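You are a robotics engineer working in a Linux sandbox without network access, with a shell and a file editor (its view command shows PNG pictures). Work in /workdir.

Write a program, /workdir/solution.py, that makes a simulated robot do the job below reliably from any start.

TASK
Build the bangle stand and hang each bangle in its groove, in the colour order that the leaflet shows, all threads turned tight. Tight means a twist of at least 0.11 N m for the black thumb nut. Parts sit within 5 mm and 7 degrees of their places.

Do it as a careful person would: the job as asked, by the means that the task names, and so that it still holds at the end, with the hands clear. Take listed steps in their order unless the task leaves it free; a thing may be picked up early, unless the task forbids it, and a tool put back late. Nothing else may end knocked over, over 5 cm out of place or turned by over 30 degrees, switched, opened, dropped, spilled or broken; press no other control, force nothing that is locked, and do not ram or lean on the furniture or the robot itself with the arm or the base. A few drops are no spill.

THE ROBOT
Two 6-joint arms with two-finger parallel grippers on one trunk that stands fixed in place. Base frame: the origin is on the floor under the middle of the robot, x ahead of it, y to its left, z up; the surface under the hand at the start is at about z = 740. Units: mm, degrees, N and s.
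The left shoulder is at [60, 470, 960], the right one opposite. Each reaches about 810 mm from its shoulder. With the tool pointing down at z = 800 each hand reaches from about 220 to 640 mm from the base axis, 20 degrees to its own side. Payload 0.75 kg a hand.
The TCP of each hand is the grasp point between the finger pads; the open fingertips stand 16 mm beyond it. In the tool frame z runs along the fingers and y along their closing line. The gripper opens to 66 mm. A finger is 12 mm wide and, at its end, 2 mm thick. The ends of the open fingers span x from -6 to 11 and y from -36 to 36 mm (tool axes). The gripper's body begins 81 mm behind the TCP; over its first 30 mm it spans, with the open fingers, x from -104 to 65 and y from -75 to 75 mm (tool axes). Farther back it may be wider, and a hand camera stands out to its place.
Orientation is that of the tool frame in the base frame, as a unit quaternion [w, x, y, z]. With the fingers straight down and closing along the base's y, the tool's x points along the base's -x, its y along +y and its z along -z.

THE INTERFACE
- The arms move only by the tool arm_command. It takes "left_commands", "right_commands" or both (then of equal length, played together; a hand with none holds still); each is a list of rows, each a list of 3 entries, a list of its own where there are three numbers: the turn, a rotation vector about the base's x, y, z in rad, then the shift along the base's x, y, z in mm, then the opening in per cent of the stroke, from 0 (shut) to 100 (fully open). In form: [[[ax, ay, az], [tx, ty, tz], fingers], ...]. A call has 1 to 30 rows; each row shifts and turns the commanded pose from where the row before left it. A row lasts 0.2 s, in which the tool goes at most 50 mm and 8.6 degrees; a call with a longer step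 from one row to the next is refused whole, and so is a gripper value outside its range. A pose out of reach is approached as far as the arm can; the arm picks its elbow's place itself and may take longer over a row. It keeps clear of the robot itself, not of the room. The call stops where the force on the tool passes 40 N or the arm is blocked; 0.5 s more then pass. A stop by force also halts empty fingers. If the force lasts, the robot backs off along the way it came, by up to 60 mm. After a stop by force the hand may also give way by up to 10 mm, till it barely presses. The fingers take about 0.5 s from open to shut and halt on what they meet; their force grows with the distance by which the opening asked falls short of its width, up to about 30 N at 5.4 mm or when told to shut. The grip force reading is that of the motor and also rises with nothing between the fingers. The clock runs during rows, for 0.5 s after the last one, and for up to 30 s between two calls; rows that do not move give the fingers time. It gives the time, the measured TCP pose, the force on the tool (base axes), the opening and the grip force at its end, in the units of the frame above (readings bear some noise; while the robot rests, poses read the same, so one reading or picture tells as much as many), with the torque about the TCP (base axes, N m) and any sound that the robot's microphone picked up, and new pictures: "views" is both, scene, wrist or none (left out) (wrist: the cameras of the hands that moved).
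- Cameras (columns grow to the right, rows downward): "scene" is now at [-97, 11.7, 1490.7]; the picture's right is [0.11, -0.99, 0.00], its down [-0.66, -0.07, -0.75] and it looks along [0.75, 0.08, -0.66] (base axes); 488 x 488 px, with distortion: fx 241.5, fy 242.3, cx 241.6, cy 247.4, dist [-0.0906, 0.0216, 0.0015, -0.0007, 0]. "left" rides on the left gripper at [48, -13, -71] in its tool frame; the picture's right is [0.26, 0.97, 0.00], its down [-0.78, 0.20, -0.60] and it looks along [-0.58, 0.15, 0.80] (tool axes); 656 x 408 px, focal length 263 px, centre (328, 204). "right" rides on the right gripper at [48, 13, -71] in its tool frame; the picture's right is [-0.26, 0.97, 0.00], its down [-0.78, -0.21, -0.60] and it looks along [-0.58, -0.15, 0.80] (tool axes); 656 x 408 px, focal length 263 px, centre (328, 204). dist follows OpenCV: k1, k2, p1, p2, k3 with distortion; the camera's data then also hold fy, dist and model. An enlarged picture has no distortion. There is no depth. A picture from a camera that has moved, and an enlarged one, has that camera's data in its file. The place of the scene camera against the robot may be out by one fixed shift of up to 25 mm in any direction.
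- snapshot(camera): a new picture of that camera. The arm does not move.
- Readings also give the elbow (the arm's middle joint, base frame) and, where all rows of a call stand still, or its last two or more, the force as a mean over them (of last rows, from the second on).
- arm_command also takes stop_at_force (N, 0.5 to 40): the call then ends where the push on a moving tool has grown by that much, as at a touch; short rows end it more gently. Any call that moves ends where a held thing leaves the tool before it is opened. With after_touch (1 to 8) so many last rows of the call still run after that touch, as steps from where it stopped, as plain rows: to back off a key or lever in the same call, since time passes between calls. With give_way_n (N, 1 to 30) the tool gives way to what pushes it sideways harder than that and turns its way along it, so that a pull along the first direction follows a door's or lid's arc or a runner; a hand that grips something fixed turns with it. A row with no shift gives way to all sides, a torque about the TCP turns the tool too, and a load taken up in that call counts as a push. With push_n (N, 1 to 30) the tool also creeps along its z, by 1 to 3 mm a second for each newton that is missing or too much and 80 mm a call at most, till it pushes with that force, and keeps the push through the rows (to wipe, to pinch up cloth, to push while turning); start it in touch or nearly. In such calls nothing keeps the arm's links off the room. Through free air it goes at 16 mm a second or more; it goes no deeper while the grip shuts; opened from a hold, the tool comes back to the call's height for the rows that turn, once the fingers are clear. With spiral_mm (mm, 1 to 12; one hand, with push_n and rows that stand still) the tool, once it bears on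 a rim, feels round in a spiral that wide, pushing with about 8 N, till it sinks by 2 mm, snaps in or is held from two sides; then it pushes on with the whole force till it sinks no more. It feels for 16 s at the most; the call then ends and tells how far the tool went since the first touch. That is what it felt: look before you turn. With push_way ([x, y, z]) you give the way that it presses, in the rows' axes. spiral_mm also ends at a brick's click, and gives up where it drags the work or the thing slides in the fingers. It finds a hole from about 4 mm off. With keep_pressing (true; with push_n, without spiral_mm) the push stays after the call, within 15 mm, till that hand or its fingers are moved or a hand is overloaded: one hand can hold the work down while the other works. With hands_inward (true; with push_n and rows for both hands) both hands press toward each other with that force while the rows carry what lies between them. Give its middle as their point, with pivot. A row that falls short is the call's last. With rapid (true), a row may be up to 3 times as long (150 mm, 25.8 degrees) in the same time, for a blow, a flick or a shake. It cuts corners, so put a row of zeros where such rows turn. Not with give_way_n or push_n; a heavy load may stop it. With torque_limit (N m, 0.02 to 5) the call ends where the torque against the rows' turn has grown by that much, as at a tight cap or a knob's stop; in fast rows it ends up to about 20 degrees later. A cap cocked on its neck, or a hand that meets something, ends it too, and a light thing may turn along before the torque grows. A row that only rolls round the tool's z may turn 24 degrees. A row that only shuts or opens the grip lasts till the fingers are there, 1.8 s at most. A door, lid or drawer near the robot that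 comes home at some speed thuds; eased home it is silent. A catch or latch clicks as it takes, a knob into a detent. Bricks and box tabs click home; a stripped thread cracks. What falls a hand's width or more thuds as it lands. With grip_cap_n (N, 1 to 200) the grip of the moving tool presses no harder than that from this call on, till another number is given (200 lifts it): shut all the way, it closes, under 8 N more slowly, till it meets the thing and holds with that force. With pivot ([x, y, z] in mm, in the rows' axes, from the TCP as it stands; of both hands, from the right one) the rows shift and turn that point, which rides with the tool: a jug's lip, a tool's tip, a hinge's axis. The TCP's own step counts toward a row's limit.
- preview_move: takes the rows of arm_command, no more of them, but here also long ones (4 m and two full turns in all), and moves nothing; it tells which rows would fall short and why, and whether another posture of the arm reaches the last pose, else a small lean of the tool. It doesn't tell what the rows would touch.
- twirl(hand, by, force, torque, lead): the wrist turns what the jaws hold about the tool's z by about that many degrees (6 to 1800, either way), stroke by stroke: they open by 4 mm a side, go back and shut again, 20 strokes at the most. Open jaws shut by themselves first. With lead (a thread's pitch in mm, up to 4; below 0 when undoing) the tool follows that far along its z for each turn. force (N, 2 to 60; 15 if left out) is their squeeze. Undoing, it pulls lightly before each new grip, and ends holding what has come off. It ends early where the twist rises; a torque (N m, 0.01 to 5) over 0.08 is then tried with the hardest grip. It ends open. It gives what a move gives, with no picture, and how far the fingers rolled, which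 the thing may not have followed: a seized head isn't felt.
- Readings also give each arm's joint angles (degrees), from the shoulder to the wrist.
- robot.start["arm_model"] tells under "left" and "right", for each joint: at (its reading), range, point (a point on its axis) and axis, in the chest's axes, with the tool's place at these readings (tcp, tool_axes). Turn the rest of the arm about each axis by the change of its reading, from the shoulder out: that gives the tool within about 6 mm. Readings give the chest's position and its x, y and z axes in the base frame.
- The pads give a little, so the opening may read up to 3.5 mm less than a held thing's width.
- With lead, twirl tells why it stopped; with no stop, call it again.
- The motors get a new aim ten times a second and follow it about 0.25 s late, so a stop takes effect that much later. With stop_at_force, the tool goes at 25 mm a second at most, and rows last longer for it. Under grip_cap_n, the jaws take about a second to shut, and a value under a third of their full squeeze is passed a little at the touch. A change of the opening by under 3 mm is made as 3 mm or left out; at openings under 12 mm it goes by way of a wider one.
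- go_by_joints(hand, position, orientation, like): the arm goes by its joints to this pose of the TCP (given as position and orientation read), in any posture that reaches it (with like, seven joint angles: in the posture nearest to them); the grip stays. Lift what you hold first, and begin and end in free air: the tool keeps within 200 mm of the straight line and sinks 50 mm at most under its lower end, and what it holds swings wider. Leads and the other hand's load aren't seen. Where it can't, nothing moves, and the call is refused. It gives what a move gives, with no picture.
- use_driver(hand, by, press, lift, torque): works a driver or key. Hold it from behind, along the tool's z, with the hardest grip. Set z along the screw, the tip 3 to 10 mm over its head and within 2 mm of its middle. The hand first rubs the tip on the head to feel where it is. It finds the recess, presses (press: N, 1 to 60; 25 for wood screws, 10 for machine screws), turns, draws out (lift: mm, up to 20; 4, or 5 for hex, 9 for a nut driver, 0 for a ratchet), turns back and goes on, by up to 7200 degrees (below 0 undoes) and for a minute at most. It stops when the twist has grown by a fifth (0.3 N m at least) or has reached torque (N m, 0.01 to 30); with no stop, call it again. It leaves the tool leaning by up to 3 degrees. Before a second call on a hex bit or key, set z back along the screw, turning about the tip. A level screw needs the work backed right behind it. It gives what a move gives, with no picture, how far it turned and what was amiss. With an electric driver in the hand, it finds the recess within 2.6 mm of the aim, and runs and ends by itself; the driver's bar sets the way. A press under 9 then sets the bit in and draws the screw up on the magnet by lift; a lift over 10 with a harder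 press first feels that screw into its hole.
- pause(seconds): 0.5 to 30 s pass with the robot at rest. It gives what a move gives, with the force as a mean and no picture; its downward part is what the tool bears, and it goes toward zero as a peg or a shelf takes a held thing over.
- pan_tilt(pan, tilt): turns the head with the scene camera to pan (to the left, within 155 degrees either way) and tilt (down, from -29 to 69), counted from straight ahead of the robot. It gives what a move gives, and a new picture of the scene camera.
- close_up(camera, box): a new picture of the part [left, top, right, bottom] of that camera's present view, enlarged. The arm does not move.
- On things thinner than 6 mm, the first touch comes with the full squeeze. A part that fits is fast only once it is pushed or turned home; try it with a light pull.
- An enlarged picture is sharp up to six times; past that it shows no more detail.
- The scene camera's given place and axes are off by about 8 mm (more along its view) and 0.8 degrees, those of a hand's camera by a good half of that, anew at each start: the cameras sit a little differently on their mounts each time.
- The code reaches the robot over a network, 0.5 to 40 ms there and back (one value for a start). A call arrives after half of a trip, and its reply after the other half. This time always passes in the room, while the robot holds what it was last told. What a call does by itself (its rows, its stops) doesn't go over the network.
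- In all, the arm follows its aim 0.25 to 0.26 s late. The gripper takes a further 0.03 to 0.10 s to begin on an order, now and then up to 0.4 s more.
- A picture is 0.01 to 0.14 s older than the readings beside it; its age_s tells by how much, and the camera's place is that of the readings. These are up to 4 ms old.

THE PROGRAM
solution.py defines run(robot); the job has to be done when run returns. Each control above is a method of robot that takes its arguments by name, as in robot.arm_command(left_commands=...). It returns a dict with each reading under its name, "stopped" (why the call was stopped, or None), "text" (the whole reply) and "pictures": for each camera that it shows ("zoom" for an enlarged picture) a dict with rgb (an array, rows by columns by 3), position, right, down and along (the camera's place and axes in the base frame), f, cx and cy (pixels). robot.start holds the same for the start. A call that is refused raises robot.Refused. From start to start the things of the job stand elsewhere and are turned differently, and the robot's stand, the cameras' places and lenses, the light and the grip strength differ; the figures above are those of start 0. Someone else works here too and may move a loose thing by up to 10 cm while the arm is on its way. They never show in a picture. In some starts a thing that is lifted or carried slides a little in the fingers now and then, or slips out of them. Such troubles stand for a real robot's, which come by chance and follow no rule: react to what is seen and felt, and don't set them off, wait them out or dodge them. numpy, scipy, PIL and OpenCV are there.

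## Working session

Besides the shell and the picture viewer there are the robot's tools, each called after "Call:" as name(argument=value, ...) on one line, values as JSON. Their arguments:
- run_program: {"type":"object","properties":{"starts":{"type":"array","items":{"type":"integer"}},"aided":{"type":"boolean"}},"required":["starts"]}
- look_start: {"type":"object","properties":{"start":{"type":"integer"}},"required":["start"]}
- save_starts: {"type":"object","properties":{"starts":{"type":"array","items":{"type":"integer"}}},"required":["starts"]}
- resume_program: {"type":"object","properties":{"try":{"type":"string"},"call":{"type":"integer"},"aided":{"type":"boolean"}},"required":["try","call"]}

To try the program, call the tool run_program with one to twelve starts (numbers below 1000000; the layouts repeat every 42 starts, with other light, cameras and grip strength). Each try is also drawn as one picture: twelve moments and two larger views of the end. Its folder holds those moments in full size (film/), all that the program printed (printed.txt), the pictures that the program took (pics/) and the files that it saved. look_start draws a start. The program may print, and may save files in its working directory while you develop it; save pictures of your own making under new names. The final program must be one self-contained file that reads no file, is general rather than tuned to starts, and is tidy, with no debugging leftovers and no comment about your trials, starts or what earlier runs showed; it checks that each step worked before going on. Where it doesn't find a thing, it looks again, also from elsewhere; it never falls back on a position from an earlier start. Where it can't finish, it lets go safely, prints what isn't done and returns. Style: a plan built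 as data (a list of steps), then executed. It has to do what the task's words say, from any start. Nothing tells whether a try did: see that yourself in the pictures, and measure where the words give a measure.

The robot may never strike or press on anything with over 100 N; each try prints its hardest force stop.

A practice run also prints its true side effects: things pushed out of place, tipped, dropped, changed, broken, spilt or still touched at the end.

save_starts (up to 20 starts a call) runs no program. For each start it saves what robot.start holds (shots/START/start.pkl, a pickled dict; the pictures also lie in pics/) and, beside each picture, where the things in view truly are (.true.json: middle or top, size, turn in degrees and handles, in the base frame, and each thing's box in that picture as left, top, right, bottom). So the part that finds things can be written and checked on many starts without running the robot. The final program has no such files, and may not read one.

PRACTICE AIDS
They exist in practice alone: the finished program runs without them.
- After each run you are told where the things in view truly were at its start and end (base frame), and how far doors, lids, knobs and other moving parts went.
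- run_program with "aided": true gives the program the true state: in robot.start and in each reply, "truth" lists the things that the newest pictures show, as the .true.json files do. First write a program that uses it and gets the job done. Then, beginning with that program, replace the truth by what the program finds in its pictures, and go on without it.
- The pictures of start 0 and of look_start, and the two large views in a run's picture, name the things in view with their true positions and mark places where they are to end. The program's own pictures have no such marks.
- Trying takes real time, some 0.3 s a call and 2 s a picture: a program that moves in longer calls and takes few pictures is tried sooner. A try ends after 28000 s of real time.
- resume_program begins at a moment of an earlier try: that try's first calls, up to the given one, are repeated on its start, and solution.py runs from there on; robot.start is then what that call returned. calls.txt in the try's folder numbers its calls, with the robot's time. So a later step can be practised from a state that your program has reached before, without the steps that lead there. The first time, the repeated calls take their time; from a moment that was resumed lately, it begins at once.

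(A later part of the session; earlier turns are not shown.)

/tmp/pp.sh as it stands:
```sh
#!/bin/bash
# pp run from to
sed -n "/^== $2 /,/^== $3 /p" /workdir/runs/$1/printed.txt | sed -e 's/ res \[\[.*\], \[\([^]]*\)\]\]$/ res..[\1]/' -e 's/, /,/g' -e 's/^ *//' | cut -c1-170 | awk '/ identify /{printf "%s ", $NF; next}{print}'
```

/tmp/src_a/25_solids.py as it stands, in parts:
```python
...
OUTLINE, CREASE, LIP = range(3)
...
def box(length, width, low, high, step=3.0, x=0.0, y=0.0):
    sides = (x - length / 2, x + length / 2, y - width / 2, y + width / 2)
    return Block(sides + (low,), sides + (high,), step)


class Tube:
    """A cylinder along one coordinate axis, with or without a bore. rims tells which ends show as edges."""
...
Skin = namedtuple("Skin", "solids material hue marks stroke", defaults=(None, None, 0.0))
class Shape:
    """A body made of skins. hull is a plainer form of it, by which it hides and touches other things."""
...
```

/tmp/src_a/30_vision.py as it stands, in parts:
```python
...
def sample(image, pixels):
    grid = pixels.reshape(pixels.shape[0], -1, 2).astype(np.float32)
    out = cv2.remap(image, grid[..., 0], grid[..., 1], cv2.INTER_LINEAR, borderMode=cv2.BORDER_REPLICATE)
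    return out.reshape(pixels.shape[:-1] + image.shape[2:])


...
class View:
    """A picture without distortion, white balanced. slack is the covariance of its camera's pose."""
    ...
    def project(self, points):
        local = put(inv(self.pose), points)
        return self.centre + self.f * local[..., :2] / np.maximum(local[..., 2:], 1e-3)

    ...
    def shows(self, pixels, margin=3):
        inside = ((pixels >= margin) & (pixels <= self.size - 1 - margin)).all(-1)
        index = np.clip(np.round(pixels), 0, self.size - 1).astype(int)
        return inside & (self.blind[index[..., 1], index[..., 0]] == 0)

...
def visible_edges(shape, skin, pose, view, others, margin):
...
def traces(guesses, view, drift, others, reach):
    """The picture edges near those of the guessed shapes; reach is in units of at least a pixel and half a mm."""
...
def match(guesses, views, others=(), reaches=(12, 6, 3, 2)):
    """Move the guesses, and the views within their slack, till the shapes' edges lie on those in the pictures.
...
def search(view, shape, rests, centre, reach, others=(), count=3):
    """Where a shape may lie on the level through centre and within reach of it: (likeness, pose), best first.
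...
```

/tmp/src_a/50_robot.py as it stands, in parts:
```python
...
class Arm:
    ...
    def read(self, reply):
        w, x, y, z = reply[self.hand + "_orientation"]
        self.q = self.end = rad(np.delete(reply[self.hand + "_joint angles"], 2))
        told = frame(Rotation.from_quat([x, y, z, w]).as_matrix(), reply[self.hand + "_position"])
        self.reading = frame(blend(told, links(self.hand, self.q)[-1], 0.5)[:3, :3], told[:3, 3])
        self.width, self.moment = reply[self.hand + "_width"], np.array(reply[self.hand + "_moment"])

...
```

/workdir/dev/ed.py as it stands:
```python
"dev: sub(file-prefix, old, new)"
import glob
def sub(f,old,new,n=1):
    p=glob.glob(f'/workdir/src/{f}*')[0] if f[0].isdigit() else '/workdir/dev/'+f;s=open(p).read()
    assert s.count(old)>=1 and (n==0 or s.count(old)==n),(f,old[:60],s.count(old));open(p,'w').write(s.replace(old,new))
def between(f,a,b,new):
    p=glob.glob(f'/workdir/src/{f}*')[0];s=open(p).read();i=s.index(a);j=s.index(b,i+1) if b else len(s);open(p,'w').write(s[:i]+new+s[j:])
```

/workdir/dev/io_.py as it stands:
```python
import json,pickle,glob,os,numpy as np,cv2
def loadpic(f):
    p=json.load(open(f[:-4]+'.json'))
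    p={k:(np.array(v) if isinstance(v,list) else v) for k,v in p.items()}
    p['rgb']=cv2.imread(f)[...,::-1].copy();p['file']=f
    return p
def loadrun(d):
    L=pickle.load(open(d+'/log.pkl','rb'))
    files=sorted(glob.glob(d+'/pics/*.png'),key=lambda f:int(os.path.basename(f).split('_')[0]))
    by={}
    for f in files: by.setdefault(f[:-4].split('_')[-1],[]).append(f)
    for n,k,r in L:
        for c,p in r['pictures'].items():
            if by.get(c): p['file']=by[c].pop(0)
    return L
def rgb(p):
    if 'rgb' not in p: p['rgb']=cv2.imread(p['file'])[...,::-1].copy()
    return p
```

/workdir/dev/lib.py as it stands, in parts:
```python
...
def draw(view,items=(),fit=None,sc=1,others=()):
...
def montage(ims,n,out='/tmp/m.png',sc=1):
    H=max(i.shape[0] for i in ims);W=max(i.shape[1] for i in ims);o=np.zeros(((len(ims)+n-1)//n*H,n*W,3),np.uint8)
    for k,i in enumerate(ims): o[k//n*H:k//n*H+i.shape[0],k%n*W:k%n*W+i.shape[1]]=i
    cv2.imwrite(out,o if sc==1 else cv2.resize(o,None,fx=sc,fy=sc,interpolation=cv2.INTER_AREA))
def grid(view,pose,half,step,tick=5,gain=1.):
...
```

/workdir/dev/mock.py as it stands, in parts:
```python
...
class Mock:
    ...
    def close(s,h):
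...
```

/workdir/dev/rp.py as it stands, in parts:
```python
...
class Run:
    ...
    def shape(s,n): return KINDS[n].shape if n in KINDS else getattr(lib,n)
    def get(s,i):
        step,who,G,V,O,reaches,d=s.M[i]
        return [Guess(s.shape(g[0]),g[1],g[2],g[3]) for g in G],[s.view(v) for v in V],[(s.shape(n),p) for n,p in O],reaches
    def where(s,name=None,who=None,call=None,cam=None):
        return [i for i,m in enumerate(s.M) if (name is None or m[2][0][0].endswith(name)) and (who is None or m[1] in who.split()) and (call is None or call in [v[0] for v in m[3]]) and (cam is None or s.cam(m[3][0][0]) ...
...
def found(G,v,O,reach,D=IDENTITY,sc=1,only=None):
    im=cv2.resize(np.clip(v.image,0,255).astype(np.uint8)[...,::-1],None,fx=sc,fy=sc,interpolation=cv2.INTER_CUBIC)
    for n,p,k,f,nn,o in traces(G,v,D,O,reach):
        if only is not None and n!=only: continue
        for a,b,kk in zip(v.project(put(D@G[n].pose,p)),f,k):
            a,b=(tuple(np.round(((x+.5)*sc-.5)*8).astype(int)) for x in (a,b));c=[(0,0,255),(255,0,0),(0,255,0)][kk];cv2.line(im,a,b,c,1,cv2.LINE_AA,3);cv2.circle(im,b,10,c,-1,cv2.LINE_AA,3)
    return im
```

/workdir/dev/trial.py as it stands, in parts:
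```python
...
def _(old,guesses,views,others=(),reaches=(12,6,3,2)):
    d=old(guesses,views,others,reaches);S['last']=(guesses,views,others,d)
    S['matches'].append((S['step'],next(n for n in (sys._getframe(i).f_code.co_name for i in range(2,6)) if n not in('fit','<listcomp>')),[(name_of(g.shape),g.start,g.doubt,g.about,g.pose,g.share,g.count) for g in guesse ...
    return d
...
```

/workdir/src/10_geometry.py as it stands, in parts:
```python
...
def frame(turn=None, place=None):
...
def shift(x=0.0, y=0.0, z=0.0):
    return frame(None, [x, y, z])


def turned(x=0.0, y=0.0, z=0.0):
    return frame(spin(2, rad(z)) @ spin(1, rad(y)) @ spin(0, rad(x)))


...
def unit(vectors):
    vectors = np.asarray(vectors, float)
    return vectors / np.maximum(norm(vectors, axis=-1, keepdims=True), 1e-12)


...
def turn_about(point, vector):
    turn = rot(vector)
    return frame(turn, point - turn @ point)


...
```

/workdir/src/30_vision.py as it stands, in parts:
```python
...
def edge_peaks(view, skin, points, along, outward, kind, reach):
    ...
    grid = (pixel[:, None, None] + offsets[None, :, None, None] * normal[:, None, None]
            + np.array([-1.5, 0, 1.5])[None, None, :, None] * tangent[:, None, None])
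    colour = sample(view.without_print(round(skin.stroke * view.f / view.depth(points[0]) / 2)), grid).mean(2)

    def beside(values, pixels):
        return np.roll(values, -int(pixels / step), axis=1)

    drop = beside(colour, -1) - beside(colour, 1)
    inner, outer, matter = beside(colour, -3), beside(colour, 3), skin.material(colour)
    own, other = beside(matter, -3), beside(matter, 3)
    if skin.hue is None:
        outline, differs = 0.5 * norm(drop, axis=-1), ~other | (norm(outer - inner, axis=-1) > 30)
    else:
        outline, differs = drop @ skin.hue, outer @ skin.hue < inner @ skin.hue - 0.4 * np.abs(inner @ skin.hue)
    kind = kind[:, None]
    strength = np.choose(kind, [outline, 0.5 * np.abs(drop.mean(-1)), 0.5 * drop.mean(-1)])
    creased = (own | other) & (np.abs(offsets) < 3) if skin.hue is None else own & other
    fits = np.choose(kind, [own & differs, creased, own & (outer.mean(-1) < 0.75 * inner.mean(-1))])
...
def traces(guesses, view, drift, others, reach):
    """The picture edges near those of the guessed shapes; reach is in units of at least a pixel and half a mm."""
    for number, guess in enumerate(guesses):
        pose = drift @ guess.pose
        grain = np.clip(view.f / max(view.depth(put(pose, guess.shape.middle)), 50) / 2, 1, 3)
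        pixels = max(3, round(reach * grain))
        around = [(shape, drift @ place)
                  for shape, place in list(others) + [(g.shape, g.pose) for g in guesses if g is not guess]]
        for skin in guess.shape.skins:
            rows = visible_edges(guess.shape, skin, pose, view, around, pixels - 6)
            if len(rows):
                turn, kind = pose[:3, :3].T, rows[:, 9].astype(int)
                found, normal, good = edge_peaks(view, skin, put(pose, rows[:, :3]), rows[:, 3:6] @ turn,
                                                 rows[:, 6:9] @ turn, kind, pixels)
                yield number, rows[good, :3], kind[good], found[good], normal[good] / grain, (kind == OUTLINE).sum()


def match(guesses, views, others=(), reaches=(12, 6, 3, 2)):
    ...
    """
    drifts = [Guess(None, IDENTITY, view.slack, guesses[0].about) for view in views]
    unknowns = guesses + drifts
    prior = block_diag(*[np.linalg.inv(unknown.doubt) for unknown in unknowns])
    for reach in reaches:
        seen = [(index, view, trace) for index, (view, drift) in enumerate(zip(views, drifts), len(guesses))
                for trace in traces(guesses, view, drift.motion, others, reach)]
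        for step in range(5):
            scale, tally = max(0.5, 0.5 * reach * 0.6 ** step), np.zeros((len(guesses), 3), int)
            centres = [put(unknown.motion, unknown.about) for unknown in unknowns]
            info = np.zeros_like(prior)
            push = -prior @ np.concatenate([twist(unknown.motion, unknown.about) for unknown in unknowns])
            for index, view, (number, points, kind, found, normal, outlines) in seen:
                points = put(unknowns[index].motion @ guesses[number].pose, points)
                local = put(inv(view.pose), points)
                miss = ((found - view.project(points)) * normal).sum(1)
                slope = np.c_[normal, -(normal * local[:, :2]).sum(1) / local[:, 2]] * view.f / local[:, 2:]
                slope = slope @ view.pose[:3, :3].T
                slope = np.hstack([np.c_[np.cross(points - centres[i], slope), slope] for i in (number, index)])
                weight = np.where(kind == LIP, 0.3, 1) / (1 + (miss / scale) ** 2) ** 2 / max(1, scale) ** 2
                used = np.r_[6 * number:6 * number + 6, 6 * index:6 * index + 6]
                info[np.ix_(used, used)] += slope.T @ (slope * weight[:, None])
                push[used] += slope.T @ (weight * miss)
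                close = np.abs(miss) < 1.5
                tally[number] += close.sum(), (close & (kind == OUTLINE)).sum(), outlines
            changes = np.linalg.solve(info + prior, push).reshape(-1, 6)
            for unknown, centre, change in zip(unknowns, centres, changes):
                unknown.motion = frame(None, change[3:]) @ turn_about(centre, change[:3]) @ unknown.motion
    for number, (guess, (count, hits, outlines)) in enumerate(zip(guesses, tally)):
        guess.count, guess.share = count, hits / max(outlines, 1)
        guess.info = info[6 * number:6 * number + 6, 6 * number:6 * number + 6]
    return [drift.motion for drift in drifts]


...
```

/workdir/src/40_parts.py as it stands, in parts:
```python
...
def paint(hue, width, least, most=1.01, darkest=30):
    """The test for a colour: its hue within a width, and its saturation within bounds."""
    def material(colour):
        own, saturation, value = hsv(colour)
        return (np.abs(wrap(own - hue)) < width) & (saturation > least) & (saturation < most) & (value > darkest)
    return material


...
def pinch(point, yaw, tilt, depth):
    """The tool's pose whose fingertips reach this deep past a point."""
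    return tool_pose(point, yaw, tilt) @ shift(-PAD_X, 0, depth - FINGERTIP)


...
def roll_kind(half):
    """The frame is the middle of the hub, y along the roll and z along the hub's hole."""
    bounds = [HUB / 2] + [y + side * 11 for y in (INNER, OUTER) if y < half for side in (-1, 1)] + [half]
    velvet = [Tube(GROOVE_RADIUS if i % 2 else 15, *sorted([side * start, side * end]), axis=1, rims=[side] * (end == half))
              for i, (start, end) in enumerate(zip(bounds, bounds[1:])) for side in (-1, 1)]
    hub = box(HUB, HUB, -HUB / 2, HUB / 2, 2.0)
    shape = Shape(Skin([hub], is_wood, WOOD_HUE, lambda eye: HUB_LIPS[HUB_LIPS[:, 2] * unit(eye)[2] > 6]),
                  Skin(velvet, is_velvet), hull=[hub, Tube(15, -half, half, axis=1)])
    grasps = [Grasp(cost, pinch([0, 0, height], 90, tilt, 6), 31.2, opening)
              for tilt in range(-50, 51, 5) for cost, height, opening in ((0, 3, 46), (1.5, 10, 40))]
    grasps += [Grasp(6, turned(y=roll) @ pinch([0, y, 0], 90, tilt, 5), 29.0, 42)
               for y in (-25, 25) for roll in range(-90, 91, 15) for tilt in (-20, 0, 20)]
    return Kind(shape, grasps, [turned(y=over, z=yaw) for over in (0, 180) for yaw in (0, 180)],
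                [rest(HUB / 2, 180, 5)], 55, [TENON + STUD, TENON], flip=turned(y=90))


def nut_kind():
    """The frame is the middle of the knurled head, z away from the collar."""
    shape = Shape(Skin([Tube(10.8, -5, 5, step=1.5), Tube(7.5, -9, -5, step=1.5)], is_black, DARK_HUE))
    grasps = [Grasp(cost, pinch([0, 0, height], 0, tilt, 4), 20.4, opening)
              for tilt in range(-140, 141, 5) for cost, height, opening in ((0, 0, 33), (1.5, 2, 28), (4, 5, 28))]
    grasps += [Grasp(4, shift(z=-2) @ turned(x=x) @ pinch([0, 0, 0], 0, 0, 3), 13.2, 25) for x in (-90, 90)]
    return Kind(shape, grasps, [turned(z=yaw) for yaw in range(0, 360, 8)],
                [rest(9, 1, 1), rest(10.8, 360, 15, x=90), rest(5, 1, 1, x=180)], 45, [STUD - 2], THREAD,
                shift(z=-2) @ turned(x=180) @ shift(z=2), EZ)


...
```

```bash
cd /workdir/dev; python - <<'E'
from ed import *
sub('40','''    grasps += [Grasp(4, shift(z=-2) @ turned(x=x) @ pinch([0, 0, 0], 0, 0, 3), 13.2, 25) for x in (-90, 90)]
''','''    faces = [shift(z=-2) @ turned(x=x) @ pinch([0, 0, 0], 0, 0, 3) for x in (-90, 90)]
    grasps += [Grasp(4, pose, 13.2, 25) for pose in faces]
    grasps += [Grasp(6, pose, 13.2, 28, turn_about(PAD_X * EX, rad(lean) * EZ)) for pose in faces for lean in (-14, 14)]
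''')
sub('trial.py',"next(n for n in (sys._getframe(i).f_code.co_name for i in range(2,6)) if n not in('fit','<listcomp>'))","next(n for n in (sys._getframe(i).f_code.co_name for i in range(2,9)) if n not in('fit','<listcomp>','_','<lambda>','<genexpr>','best_fit'))")
E
/tmp/pp.sh 029_start93 10 11 | grep -v settle | head -40; ls ../runs/029_start93/*.jpg | xargs -n1 basename | tr '\n' ' '
```

```text
== 10 put the low roll in its place (call 293,sim 229,real 504,cpu 27)
294 travel left [429.9,290.6,807.1] tilt 40 q [42,35,98,-38,74,-39] off [-0.1,-1.2,3.9]
1.47 295 sight_part [-2.1,2.4,-1.7] 2.8 0.73 138
299 grip 31.4
302 travel left [371.3,-92.3,893.9] tilt 40 q [73,54,44,-42,76,-96] off [-0.4,-0.6,2.4]
306 measure [(0.36,122),(1.0,121)] chg [2.7,3.9] at [-0.2,-1.4,64.6] [3.7,-0.4,0.8] drift [1.3,0.0,0.9] par [0.1,0.1]
310 measure [(0.35,122),(1.0,120)] chg [1.5,2.8] at [-1.4,-0.3,65.5] [4.2,-1.3,1.1] drift [0.9,0.1,0.5] par [0.2,0.2]
317 measure [(0.35,119),(0.75,107)] chg [0.8,0.6] at [1.2,-0.7,47.1] [0.5,0.4,0.1] drift [1.6,0.1,0.6] par [0.2,0.0]
321 measure [(0.4,135),(0.6,105)] chg [0.9,1.6] at [1.1,-0.6,47.3] [0.1,0.9,-1.4] drift [1.0,1.1,1.3] par [0.5,0.4]
336 measure [(0.37,117),(0.67,104)] chg [0.6,0.7] at [-0.3,1.1,48.2] [0.5,-0.2,0.4] drift [1.1,0.8,1.1] par [0.2,0.2]
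340 measure [(0.36,110),(1.0,105)] chg [2.3,2.6] at [-0.4,1.0,48.3] [0.4,0.7,0.3] drift [1.0,0.7,1.3] par [0.2,0.1]
352 measure [(0.35,104),(0.0,69)] chg [0.7,0.7] at [0.7,0.8,33.4] [0.3,-0.5,0.5] drift [1.2,0.7,1.1] par [0.0,0.1]
356 measure [(0.3,99),(0.0,69)] chg [2.3,2.2] at [1.2,0.7,32.6] [-0.1,1.3,0.1] drift [0.4,0.7,1.2] par [0.0,0.1]
371 measure [(0.3,68),(0.42,14)] chg [1.2,0.6] at [1.1,3.5,0.2] [-1.3,1.6,-0.4] drift [1.4,0.5,0.5] par [0.2,1.7]
375 measure [(0.17,49),(0.65,20)] chg [2.6,6.3] at [-0.4,1.0,-0.8] [1.1,0.4,1.0] drift [0.7,0.1,0.3] par [0.1,0.2]
Trying to put the low roll in its place: the long roll is not seen in the left hand
378 measure [(0.3,65),(0.42,14)] chg [1.0,0.4] at [1.2,3.7,0.3] [-1.2,1.6,-0.3] drift [1.2,0.4,0.6] par [0.1,0.5]
382 measure [(0.27,59),(0.42,15)] chg [4.8,5.8] at [1.2,3.4,0.2] [-1.1,0.7,0.0] drift [0.9,0.5,0.9] par [0.1,0.3]
387 measure [(0.27,61),(0.96,23)] chg [0.4,0.5] at [-0.1,0.6,0.8] [0.9,0.1,-0.1] drift [0.9,0.5,0.7] par [0.1,1.1]
391 measure [(0.09,28),(0.96,39)] chg [1.4,1.3] at [-3.4,-4.4,-4.9] [8.6,-1.0,1.6] drift [0.3,0.1,0.1] par [0.0,0.3]
Trying to put the low roll in its place: the long roll is not seen in the left hand
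394 measure [(0.29,66),(0.95,21)] chg [0.5,0.4] at [-0.1,0.6,0.8] [0.9,-0.3,0.1] drift [1.2,0.5,0.6] par [0.1,0.3]
398 measure [(0.24,57),(0.92,38)] chg [4.2,1.4] at [-1.4,-1.2,-2.1] [0.3,1.0,0.5] drift [1.1,0.4,0.8] par [0.0,0.4]
Trying to put the low roll in its place: the long roll is not seen in the left hand
GAVE UP
real 664
o0127_take.jpg o0142_sign.jpg o0147_sign.jpg o0162_sign.jpg o0174_sign.jpg o0179_sign.jpg o0184_take.jpg o0196_short_post.jpg o0201_short_post.jpg o0216_short_post.jpg o0221_short_post.jpg o0223_take.jpg o0233_middling_post.jpg o0239_middling_post.jpg o0249_middling_post.jpg o0254_middling_post.jpg o0256_take.jpg o0270_tall_post.jpg o0274_tall_post.jpg o0288_tall_post.jpg o0293_tall_post.jpg o0295_take.jpg o0306_low_roll.jpg o0310_low_roll.jpg o0317_low_roll.jpg o0321_low_roll.jpg o0336_low_roll.jpg o0340_low_roll.jpg o0352_low_roll.jpg o0356_low_roll.jpg o0371_low_roll.jpg o0375_low_roll.jpg o0378_low_roll.jpg o0382_low_roll.jpg o0387_low_roll.jpg o0391_low_roll.jpg o0394_low_roll.jpg o0398_low_roll.jpg survey.jpg 
```

```bash
cd /workdir/dev; cat > t_r.py <<'E'
from rp import *
R=Run('029_start93');ims=[]
for call in(317,371):
    i=[i for i in R.where(call=call) if len(R.M[i][3])==3][0];G,V,O,re=R.get(i);D=match(G,V,O,re);print([(round(g.share,2),g.count) for g in G])
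    for v,d in zip(V,D):
        print(v.cam,[(n,len(p),o) for n,p,k,f,nn,o in traces(G,v,d,O,3)])
    for v,d in zip(V[::2],D[::2]):
        v.image0=v.image;im=found(G,v,O,4,d,1.3);im2=draw(v,[(g.shape,d@g.pose) for g in G],sc=1.3,others=[(s,d@p) for s,p in O])
        im=np.where((im2[...,2:]>200)&(im2[...,:1]<90)&(im2[...,1:2]<90),np.uint8([0,255,255]),im);im[cv2.resize(v.blind,im.shape[1::-1])>0]//=2;ims.append(im)
montage(ims,2,'/tmp/m.jpg')
E
python t_r.py
```

```text
[(np.float64(0.35), np.int64(119)), (np.float64(0.75), np.int64(107))]
left [(0, 43, np.int64(23)), (0, 4, np.int64(57))]
scene [(0, 10, np.int64(24))]
right [(0, 51, np.int64(27)), (0, 29, np.int64(100)), (1, 109, np.int64(0)), (1, 3, np.int64(4))]
[(np.float64(0.3), np.int64(68)), (np.float64(0.42), np.int64(14))]
left [(0, 30, np.int64(0)), (0, 8, np.int64(60)), (1, 9, np.int64(24))]
scene [(0, 22, np.int64(31))]
right [(0, 1, np.int64(0)), (0, 25, np.int64(63)), (1, 4, np.int64(0))]
```

View /tmp/m.jpg

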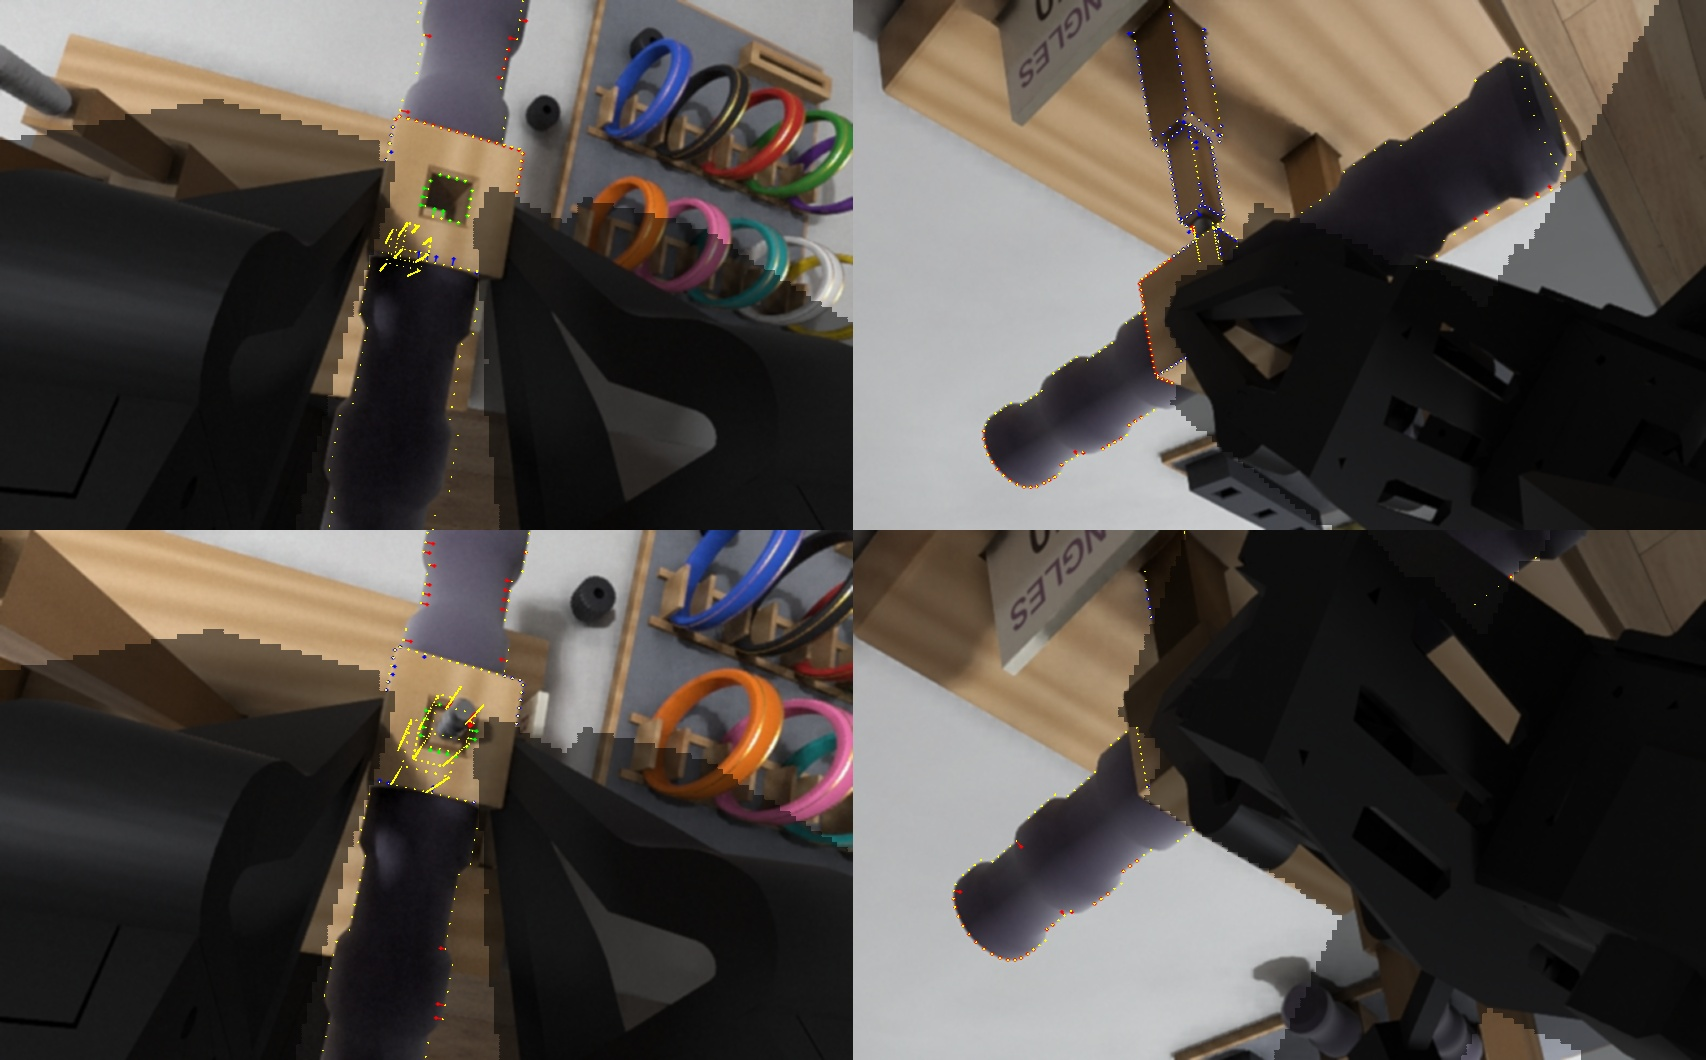

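```bash
cd /workdir/dev; cat > t_r2.py <<'E'
from rp import *
R=Run('029_start93');ims=[];cols=[]
for call in(306,317,336,371):
    i=[i for i in R.where(call=call) if len(R.M[i][3])==3][0];G,V,O,re=R.get(i);D=match(G,V,O,re)
    for v,d in zip(V,D):
        P=d@G[0].pose;y=P[:3,1];n=v.eye-P[:3,3];n=unit(n-y*(n@y));F=frame(np.c_[y,np.cross(n,y),n],P[:3,3])
        if call in(306,317) and v.cam=='right': v2=View.__new__(View);v2.__dict__=dict(v.__dict__);v2.image=255*(v.image/255)**.6;ims.append(grid(v2,F,(112,22),.14,5))
        rows=visible_edges(G[0].shape,G[0].shape.skins[1],P,v,[],0)
        if not len(rows): continue
        p=put(P,rows[:,:3]);u=v.project(p);nn=unit(v.project(p+.1*rows[:,6:9]@P[:3,:3].T)-u);ok=v.shows(u)
        if ok.sum()>5:
            c=sample(v.image,(u-3*nn)[ok][:,None]);h,s,val=hsv(c);print(call,v.cam,ok.sum(),'h',np.percentile(h,[5,25,50,75,95]).round(),'s',np.percentile(s,[5,25,50,75,95]).round(2),'v',np.percentile(val,[5,25,50,75,95]).round())
montage(ims,1,'/tmp/m.jpg')
E
python t_r2.py
```

```text
306 left 60 h [  7. 261. 283. 323. 351.] s [0.04 0.07 0.1  0.12 0.18] v [ 21.  34.  42.  79. 155.]
306 scene 22 h [101. 159. 207. 254. 262.] s [0.01 0.01 0.01 0.02 0.13] v [ 85. 148. 178. 179. 181.]
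306 right 127 h [ 24. 249. 274. 340. 356.] s [0.05 0.09 0.11 0.14 0.29] v [ 29.  46.  57. 111. 179.]
317 left 56 h [ 22.  29. 260. 321. 348.] s [0.02 0.08 0.12 0.26 0.37] v [ 31.  36.  67.  88. 170.]
317 scene 24 h [135. 182. 248. 261. 269.] s [0.01 0.01 0.02 0.13 0.15] v [ 64.  77. 162. 178. 181.]
317 right 113 h [ 10.  30. 257. 334. 354.] s [0.07 0.1  0.12 0.15 0.33] v [ 35.  48.  59.  96. 142.]
336 left 57 h [  3.  15. 264. 313. 358.] s [0.06 0.09 0.11 0.14 0.23] v [ 30.  41.  51.  80. 151.]
336 scene 22 h [255. 259. 262. 266. 294.] s [0.04 0.1  0.11 0.15 0.16] v [ 55.  68.  91. 103. 109.]
336 right 107 h [ 26.  33. 253. 319. 352.] s [0.02 0.08 0.11 0.18 0.37] v [ 37.  53.  81. 138. 178.]
371 left 58 h [  7.  14. 267. 303. 331.] s [0.05 0.07 0.09 0.16 0.25] v [ 26.  38.  51.  75. 149.]
371 scene 31 h [257. 260. 265. 271. 293.] s [0.06 0.08 0.1  0.14 0.16] v [ 55.  71.  93. 105. 113.]
371 right 63 h [  9. 248. 255. 308. 352.] s [0.05 0.09 0.11 0.13 0.17] v [ 28.  55.  74. 127. 144.]
```

View /tmp/m.jpg

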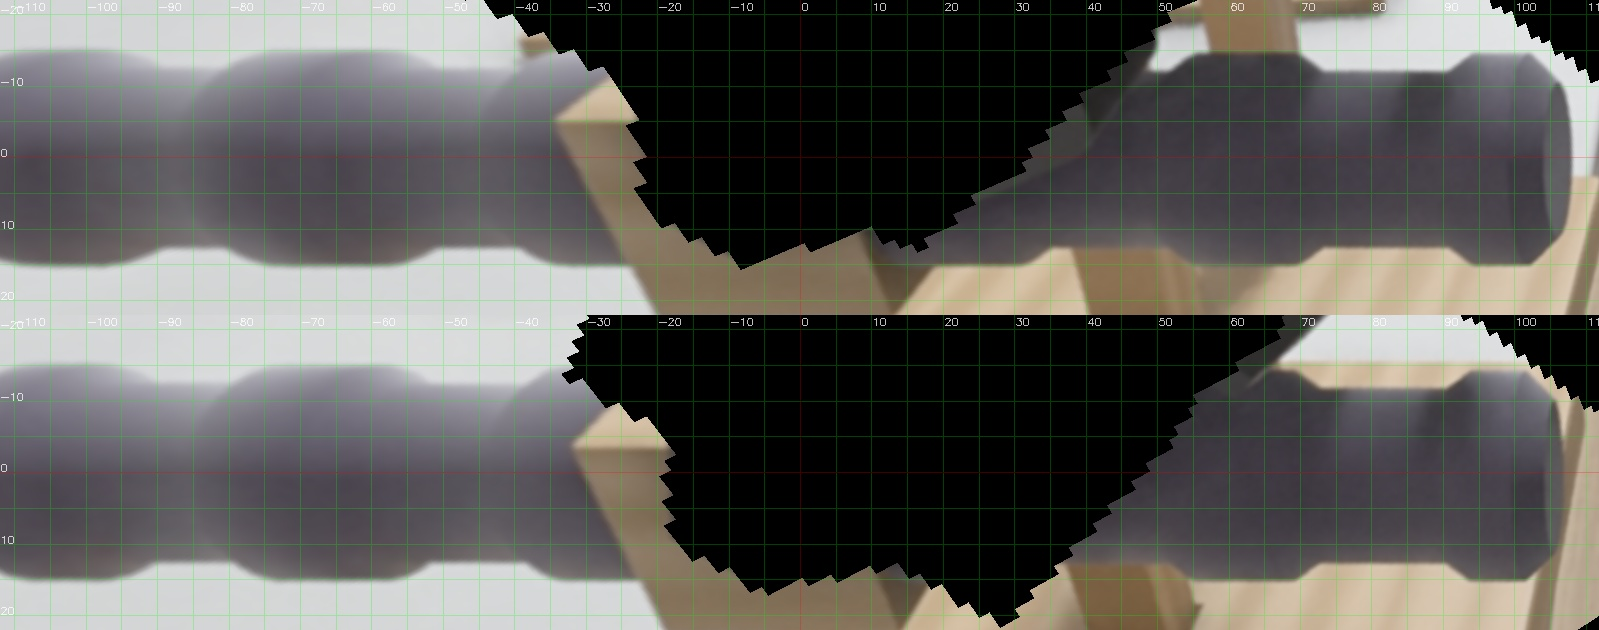

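```bash
cd /workdir/dev; grep -n -B4 -A1 "^Skin" ../src/25_solids.py; python - <<'E'
from ed import *
import re
s=open('/workdir/src/25_solids.py').read();print(re.search(r'^Skin.*',s,re.M).group(0))
sub('30','skin.material(colour)\n    own, other','(skin.rim or skin.material)(colour)\n    own, other')
sub('30','found[good], normal[good] / grain, (kind == OUTLINE).sum()','found[good], normal[good] / grain, ((kind == OUTLINE).sum(), len(kind))')
sub('30','np.zeros((len(guesses), 3), int)','np.zeros((len(guesses), 4), int)')
sub('30','(number, points, kind, found, normal, outlines) in seen','(number, points, kind, found, normal, totals) in seen')
sub('30','tally[number] += close.sum(), (close & (kind == OUTLINE)).sum(), outlines','tally[number] += close.sum(), (close & (kind == OUTLINE)).sum(), *totals')
sub('30','(count, hits, outlines)) in enumerate','(count, hits, outlines, edges)) in enumerate')
sub('30','count, hits / max(outlines, 1)','count, max(hits / max(outlines, 12), count / max(edges, 12))')
between('40','    bounds = [HUB / 2]','    grasps = [Grasp(cost, pinch([0, 0, height], 90','''    bounds = [HUB / 2] + [y + side * 10.5 for y in (INNER, OUTER) if y < half for side in (-1, 1)] + [half - 3.5, half]
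    radii = [15, GROOVE_RADIUS] * (len(bounds) // 2 - 1) + [15, 11]
    velvet = [Tube(radius, *sorted([side * start, side * end]), axis=1, rims=[side] * (end > half - 4))
              for radius, start, end in zip(radii, bounds, bounds[1:]) for side in (-1, 1)]
    hub = box(HUB, HUB, -HUB / 2, HUB / 2, 2.0)
    shape = Shape(Skin([hub], is_wood, WOOD_HUE, lambda eye: HUB_LIPS[HUB_LIPS[:, 2] * unit(eye)[2] > 6]),
                  Skin(velvet, is_velvet, rim=paint(305, 68, 0.05, 0.3, 15)), hull=[hub, Tube(15, -half, half, axis=1)])
''')
E
```

```text
160-
161-
162-# Solids of one material. hue is the colour direction in which it stands out, if it has one;
163-# marks gives further edges for a place of the eye; stroke is the width of the dark print on it.
164:Skin = namedtuple("Skin", "solids material hue marks stroke", defaults=(None, None, 0.0))
165-
Skin = namedtuple("Skin", "solids material hue marks stroke", defaults=(None, None, 0.0))
```

```bash
cd /workdir; wc -l src/*.py; sed -n 150,175p src/25_solids.py; ls; ls dev
```

```text
   129 src/10_geometry.py
    68 src/20_kinematics.py
   200 src/25_solids.py
   356 src/30_vision.py
   223 src/40_parts.py
   288 src/50_robot.py
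   149 src/55_planning.py
   139 src/57_sliding.py
   291 src/60_bench.py
   491 src/70_skills.py
    48 src/80_plan.py
  2382 total
        return mask


def hole_lips(centre, width, step=3.0):
    rows = []
    for (along, across), side in product(((EX, EY), (EY, EX)), (-1, 1)):
        middle = np.array(centre) + side * across * width / 2
        rows.append(edge_rows(stations(middle - 0.4 * width * along, middle + 0.4 * width * along, step),
                              along, -side * across, LIP))
    return np.vstack(rows)


# Solids of one material. hue is the colour direction in which it stands out, if it has one;
# marks gives further edges for a place of the eye; stroke is the width of the dark print on it.
Skin = namedtuple("Skin", "solids material hue marks stroke", defaults=(None, None, 0.0))


class Shape:
    """A body made of skins. hull is a plainer form of it, by which it hides and touches other things."""

    def __init__(self, *skins, hull=None):
        self.skins = skins
        self.solids = [solid for skin in skins for solid in skin.solids] or hull
        self.hull = hull or self.solids
        self.corners = np.vstack([solid.corners for solid in self.hull])
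        self.middle = (self.corners.min(0) + self.corners.max(0)) / 2
dev
old
pics
runs
shots
solution.py
src
start0
__pycache__
cal.pkl
data.py
ed.py
edges.json
exp.py
io_.py
kin.py
lib.py
mock.py
rec.py
rp.py
t_lay.py
t_map.py
t_mock.py
t_nuts.py
t_palm.py
t_parts.py
t_plan.py
t_r.py
t_r2.py
t_survey.py
t_why.py
trial.py
vis.py
```

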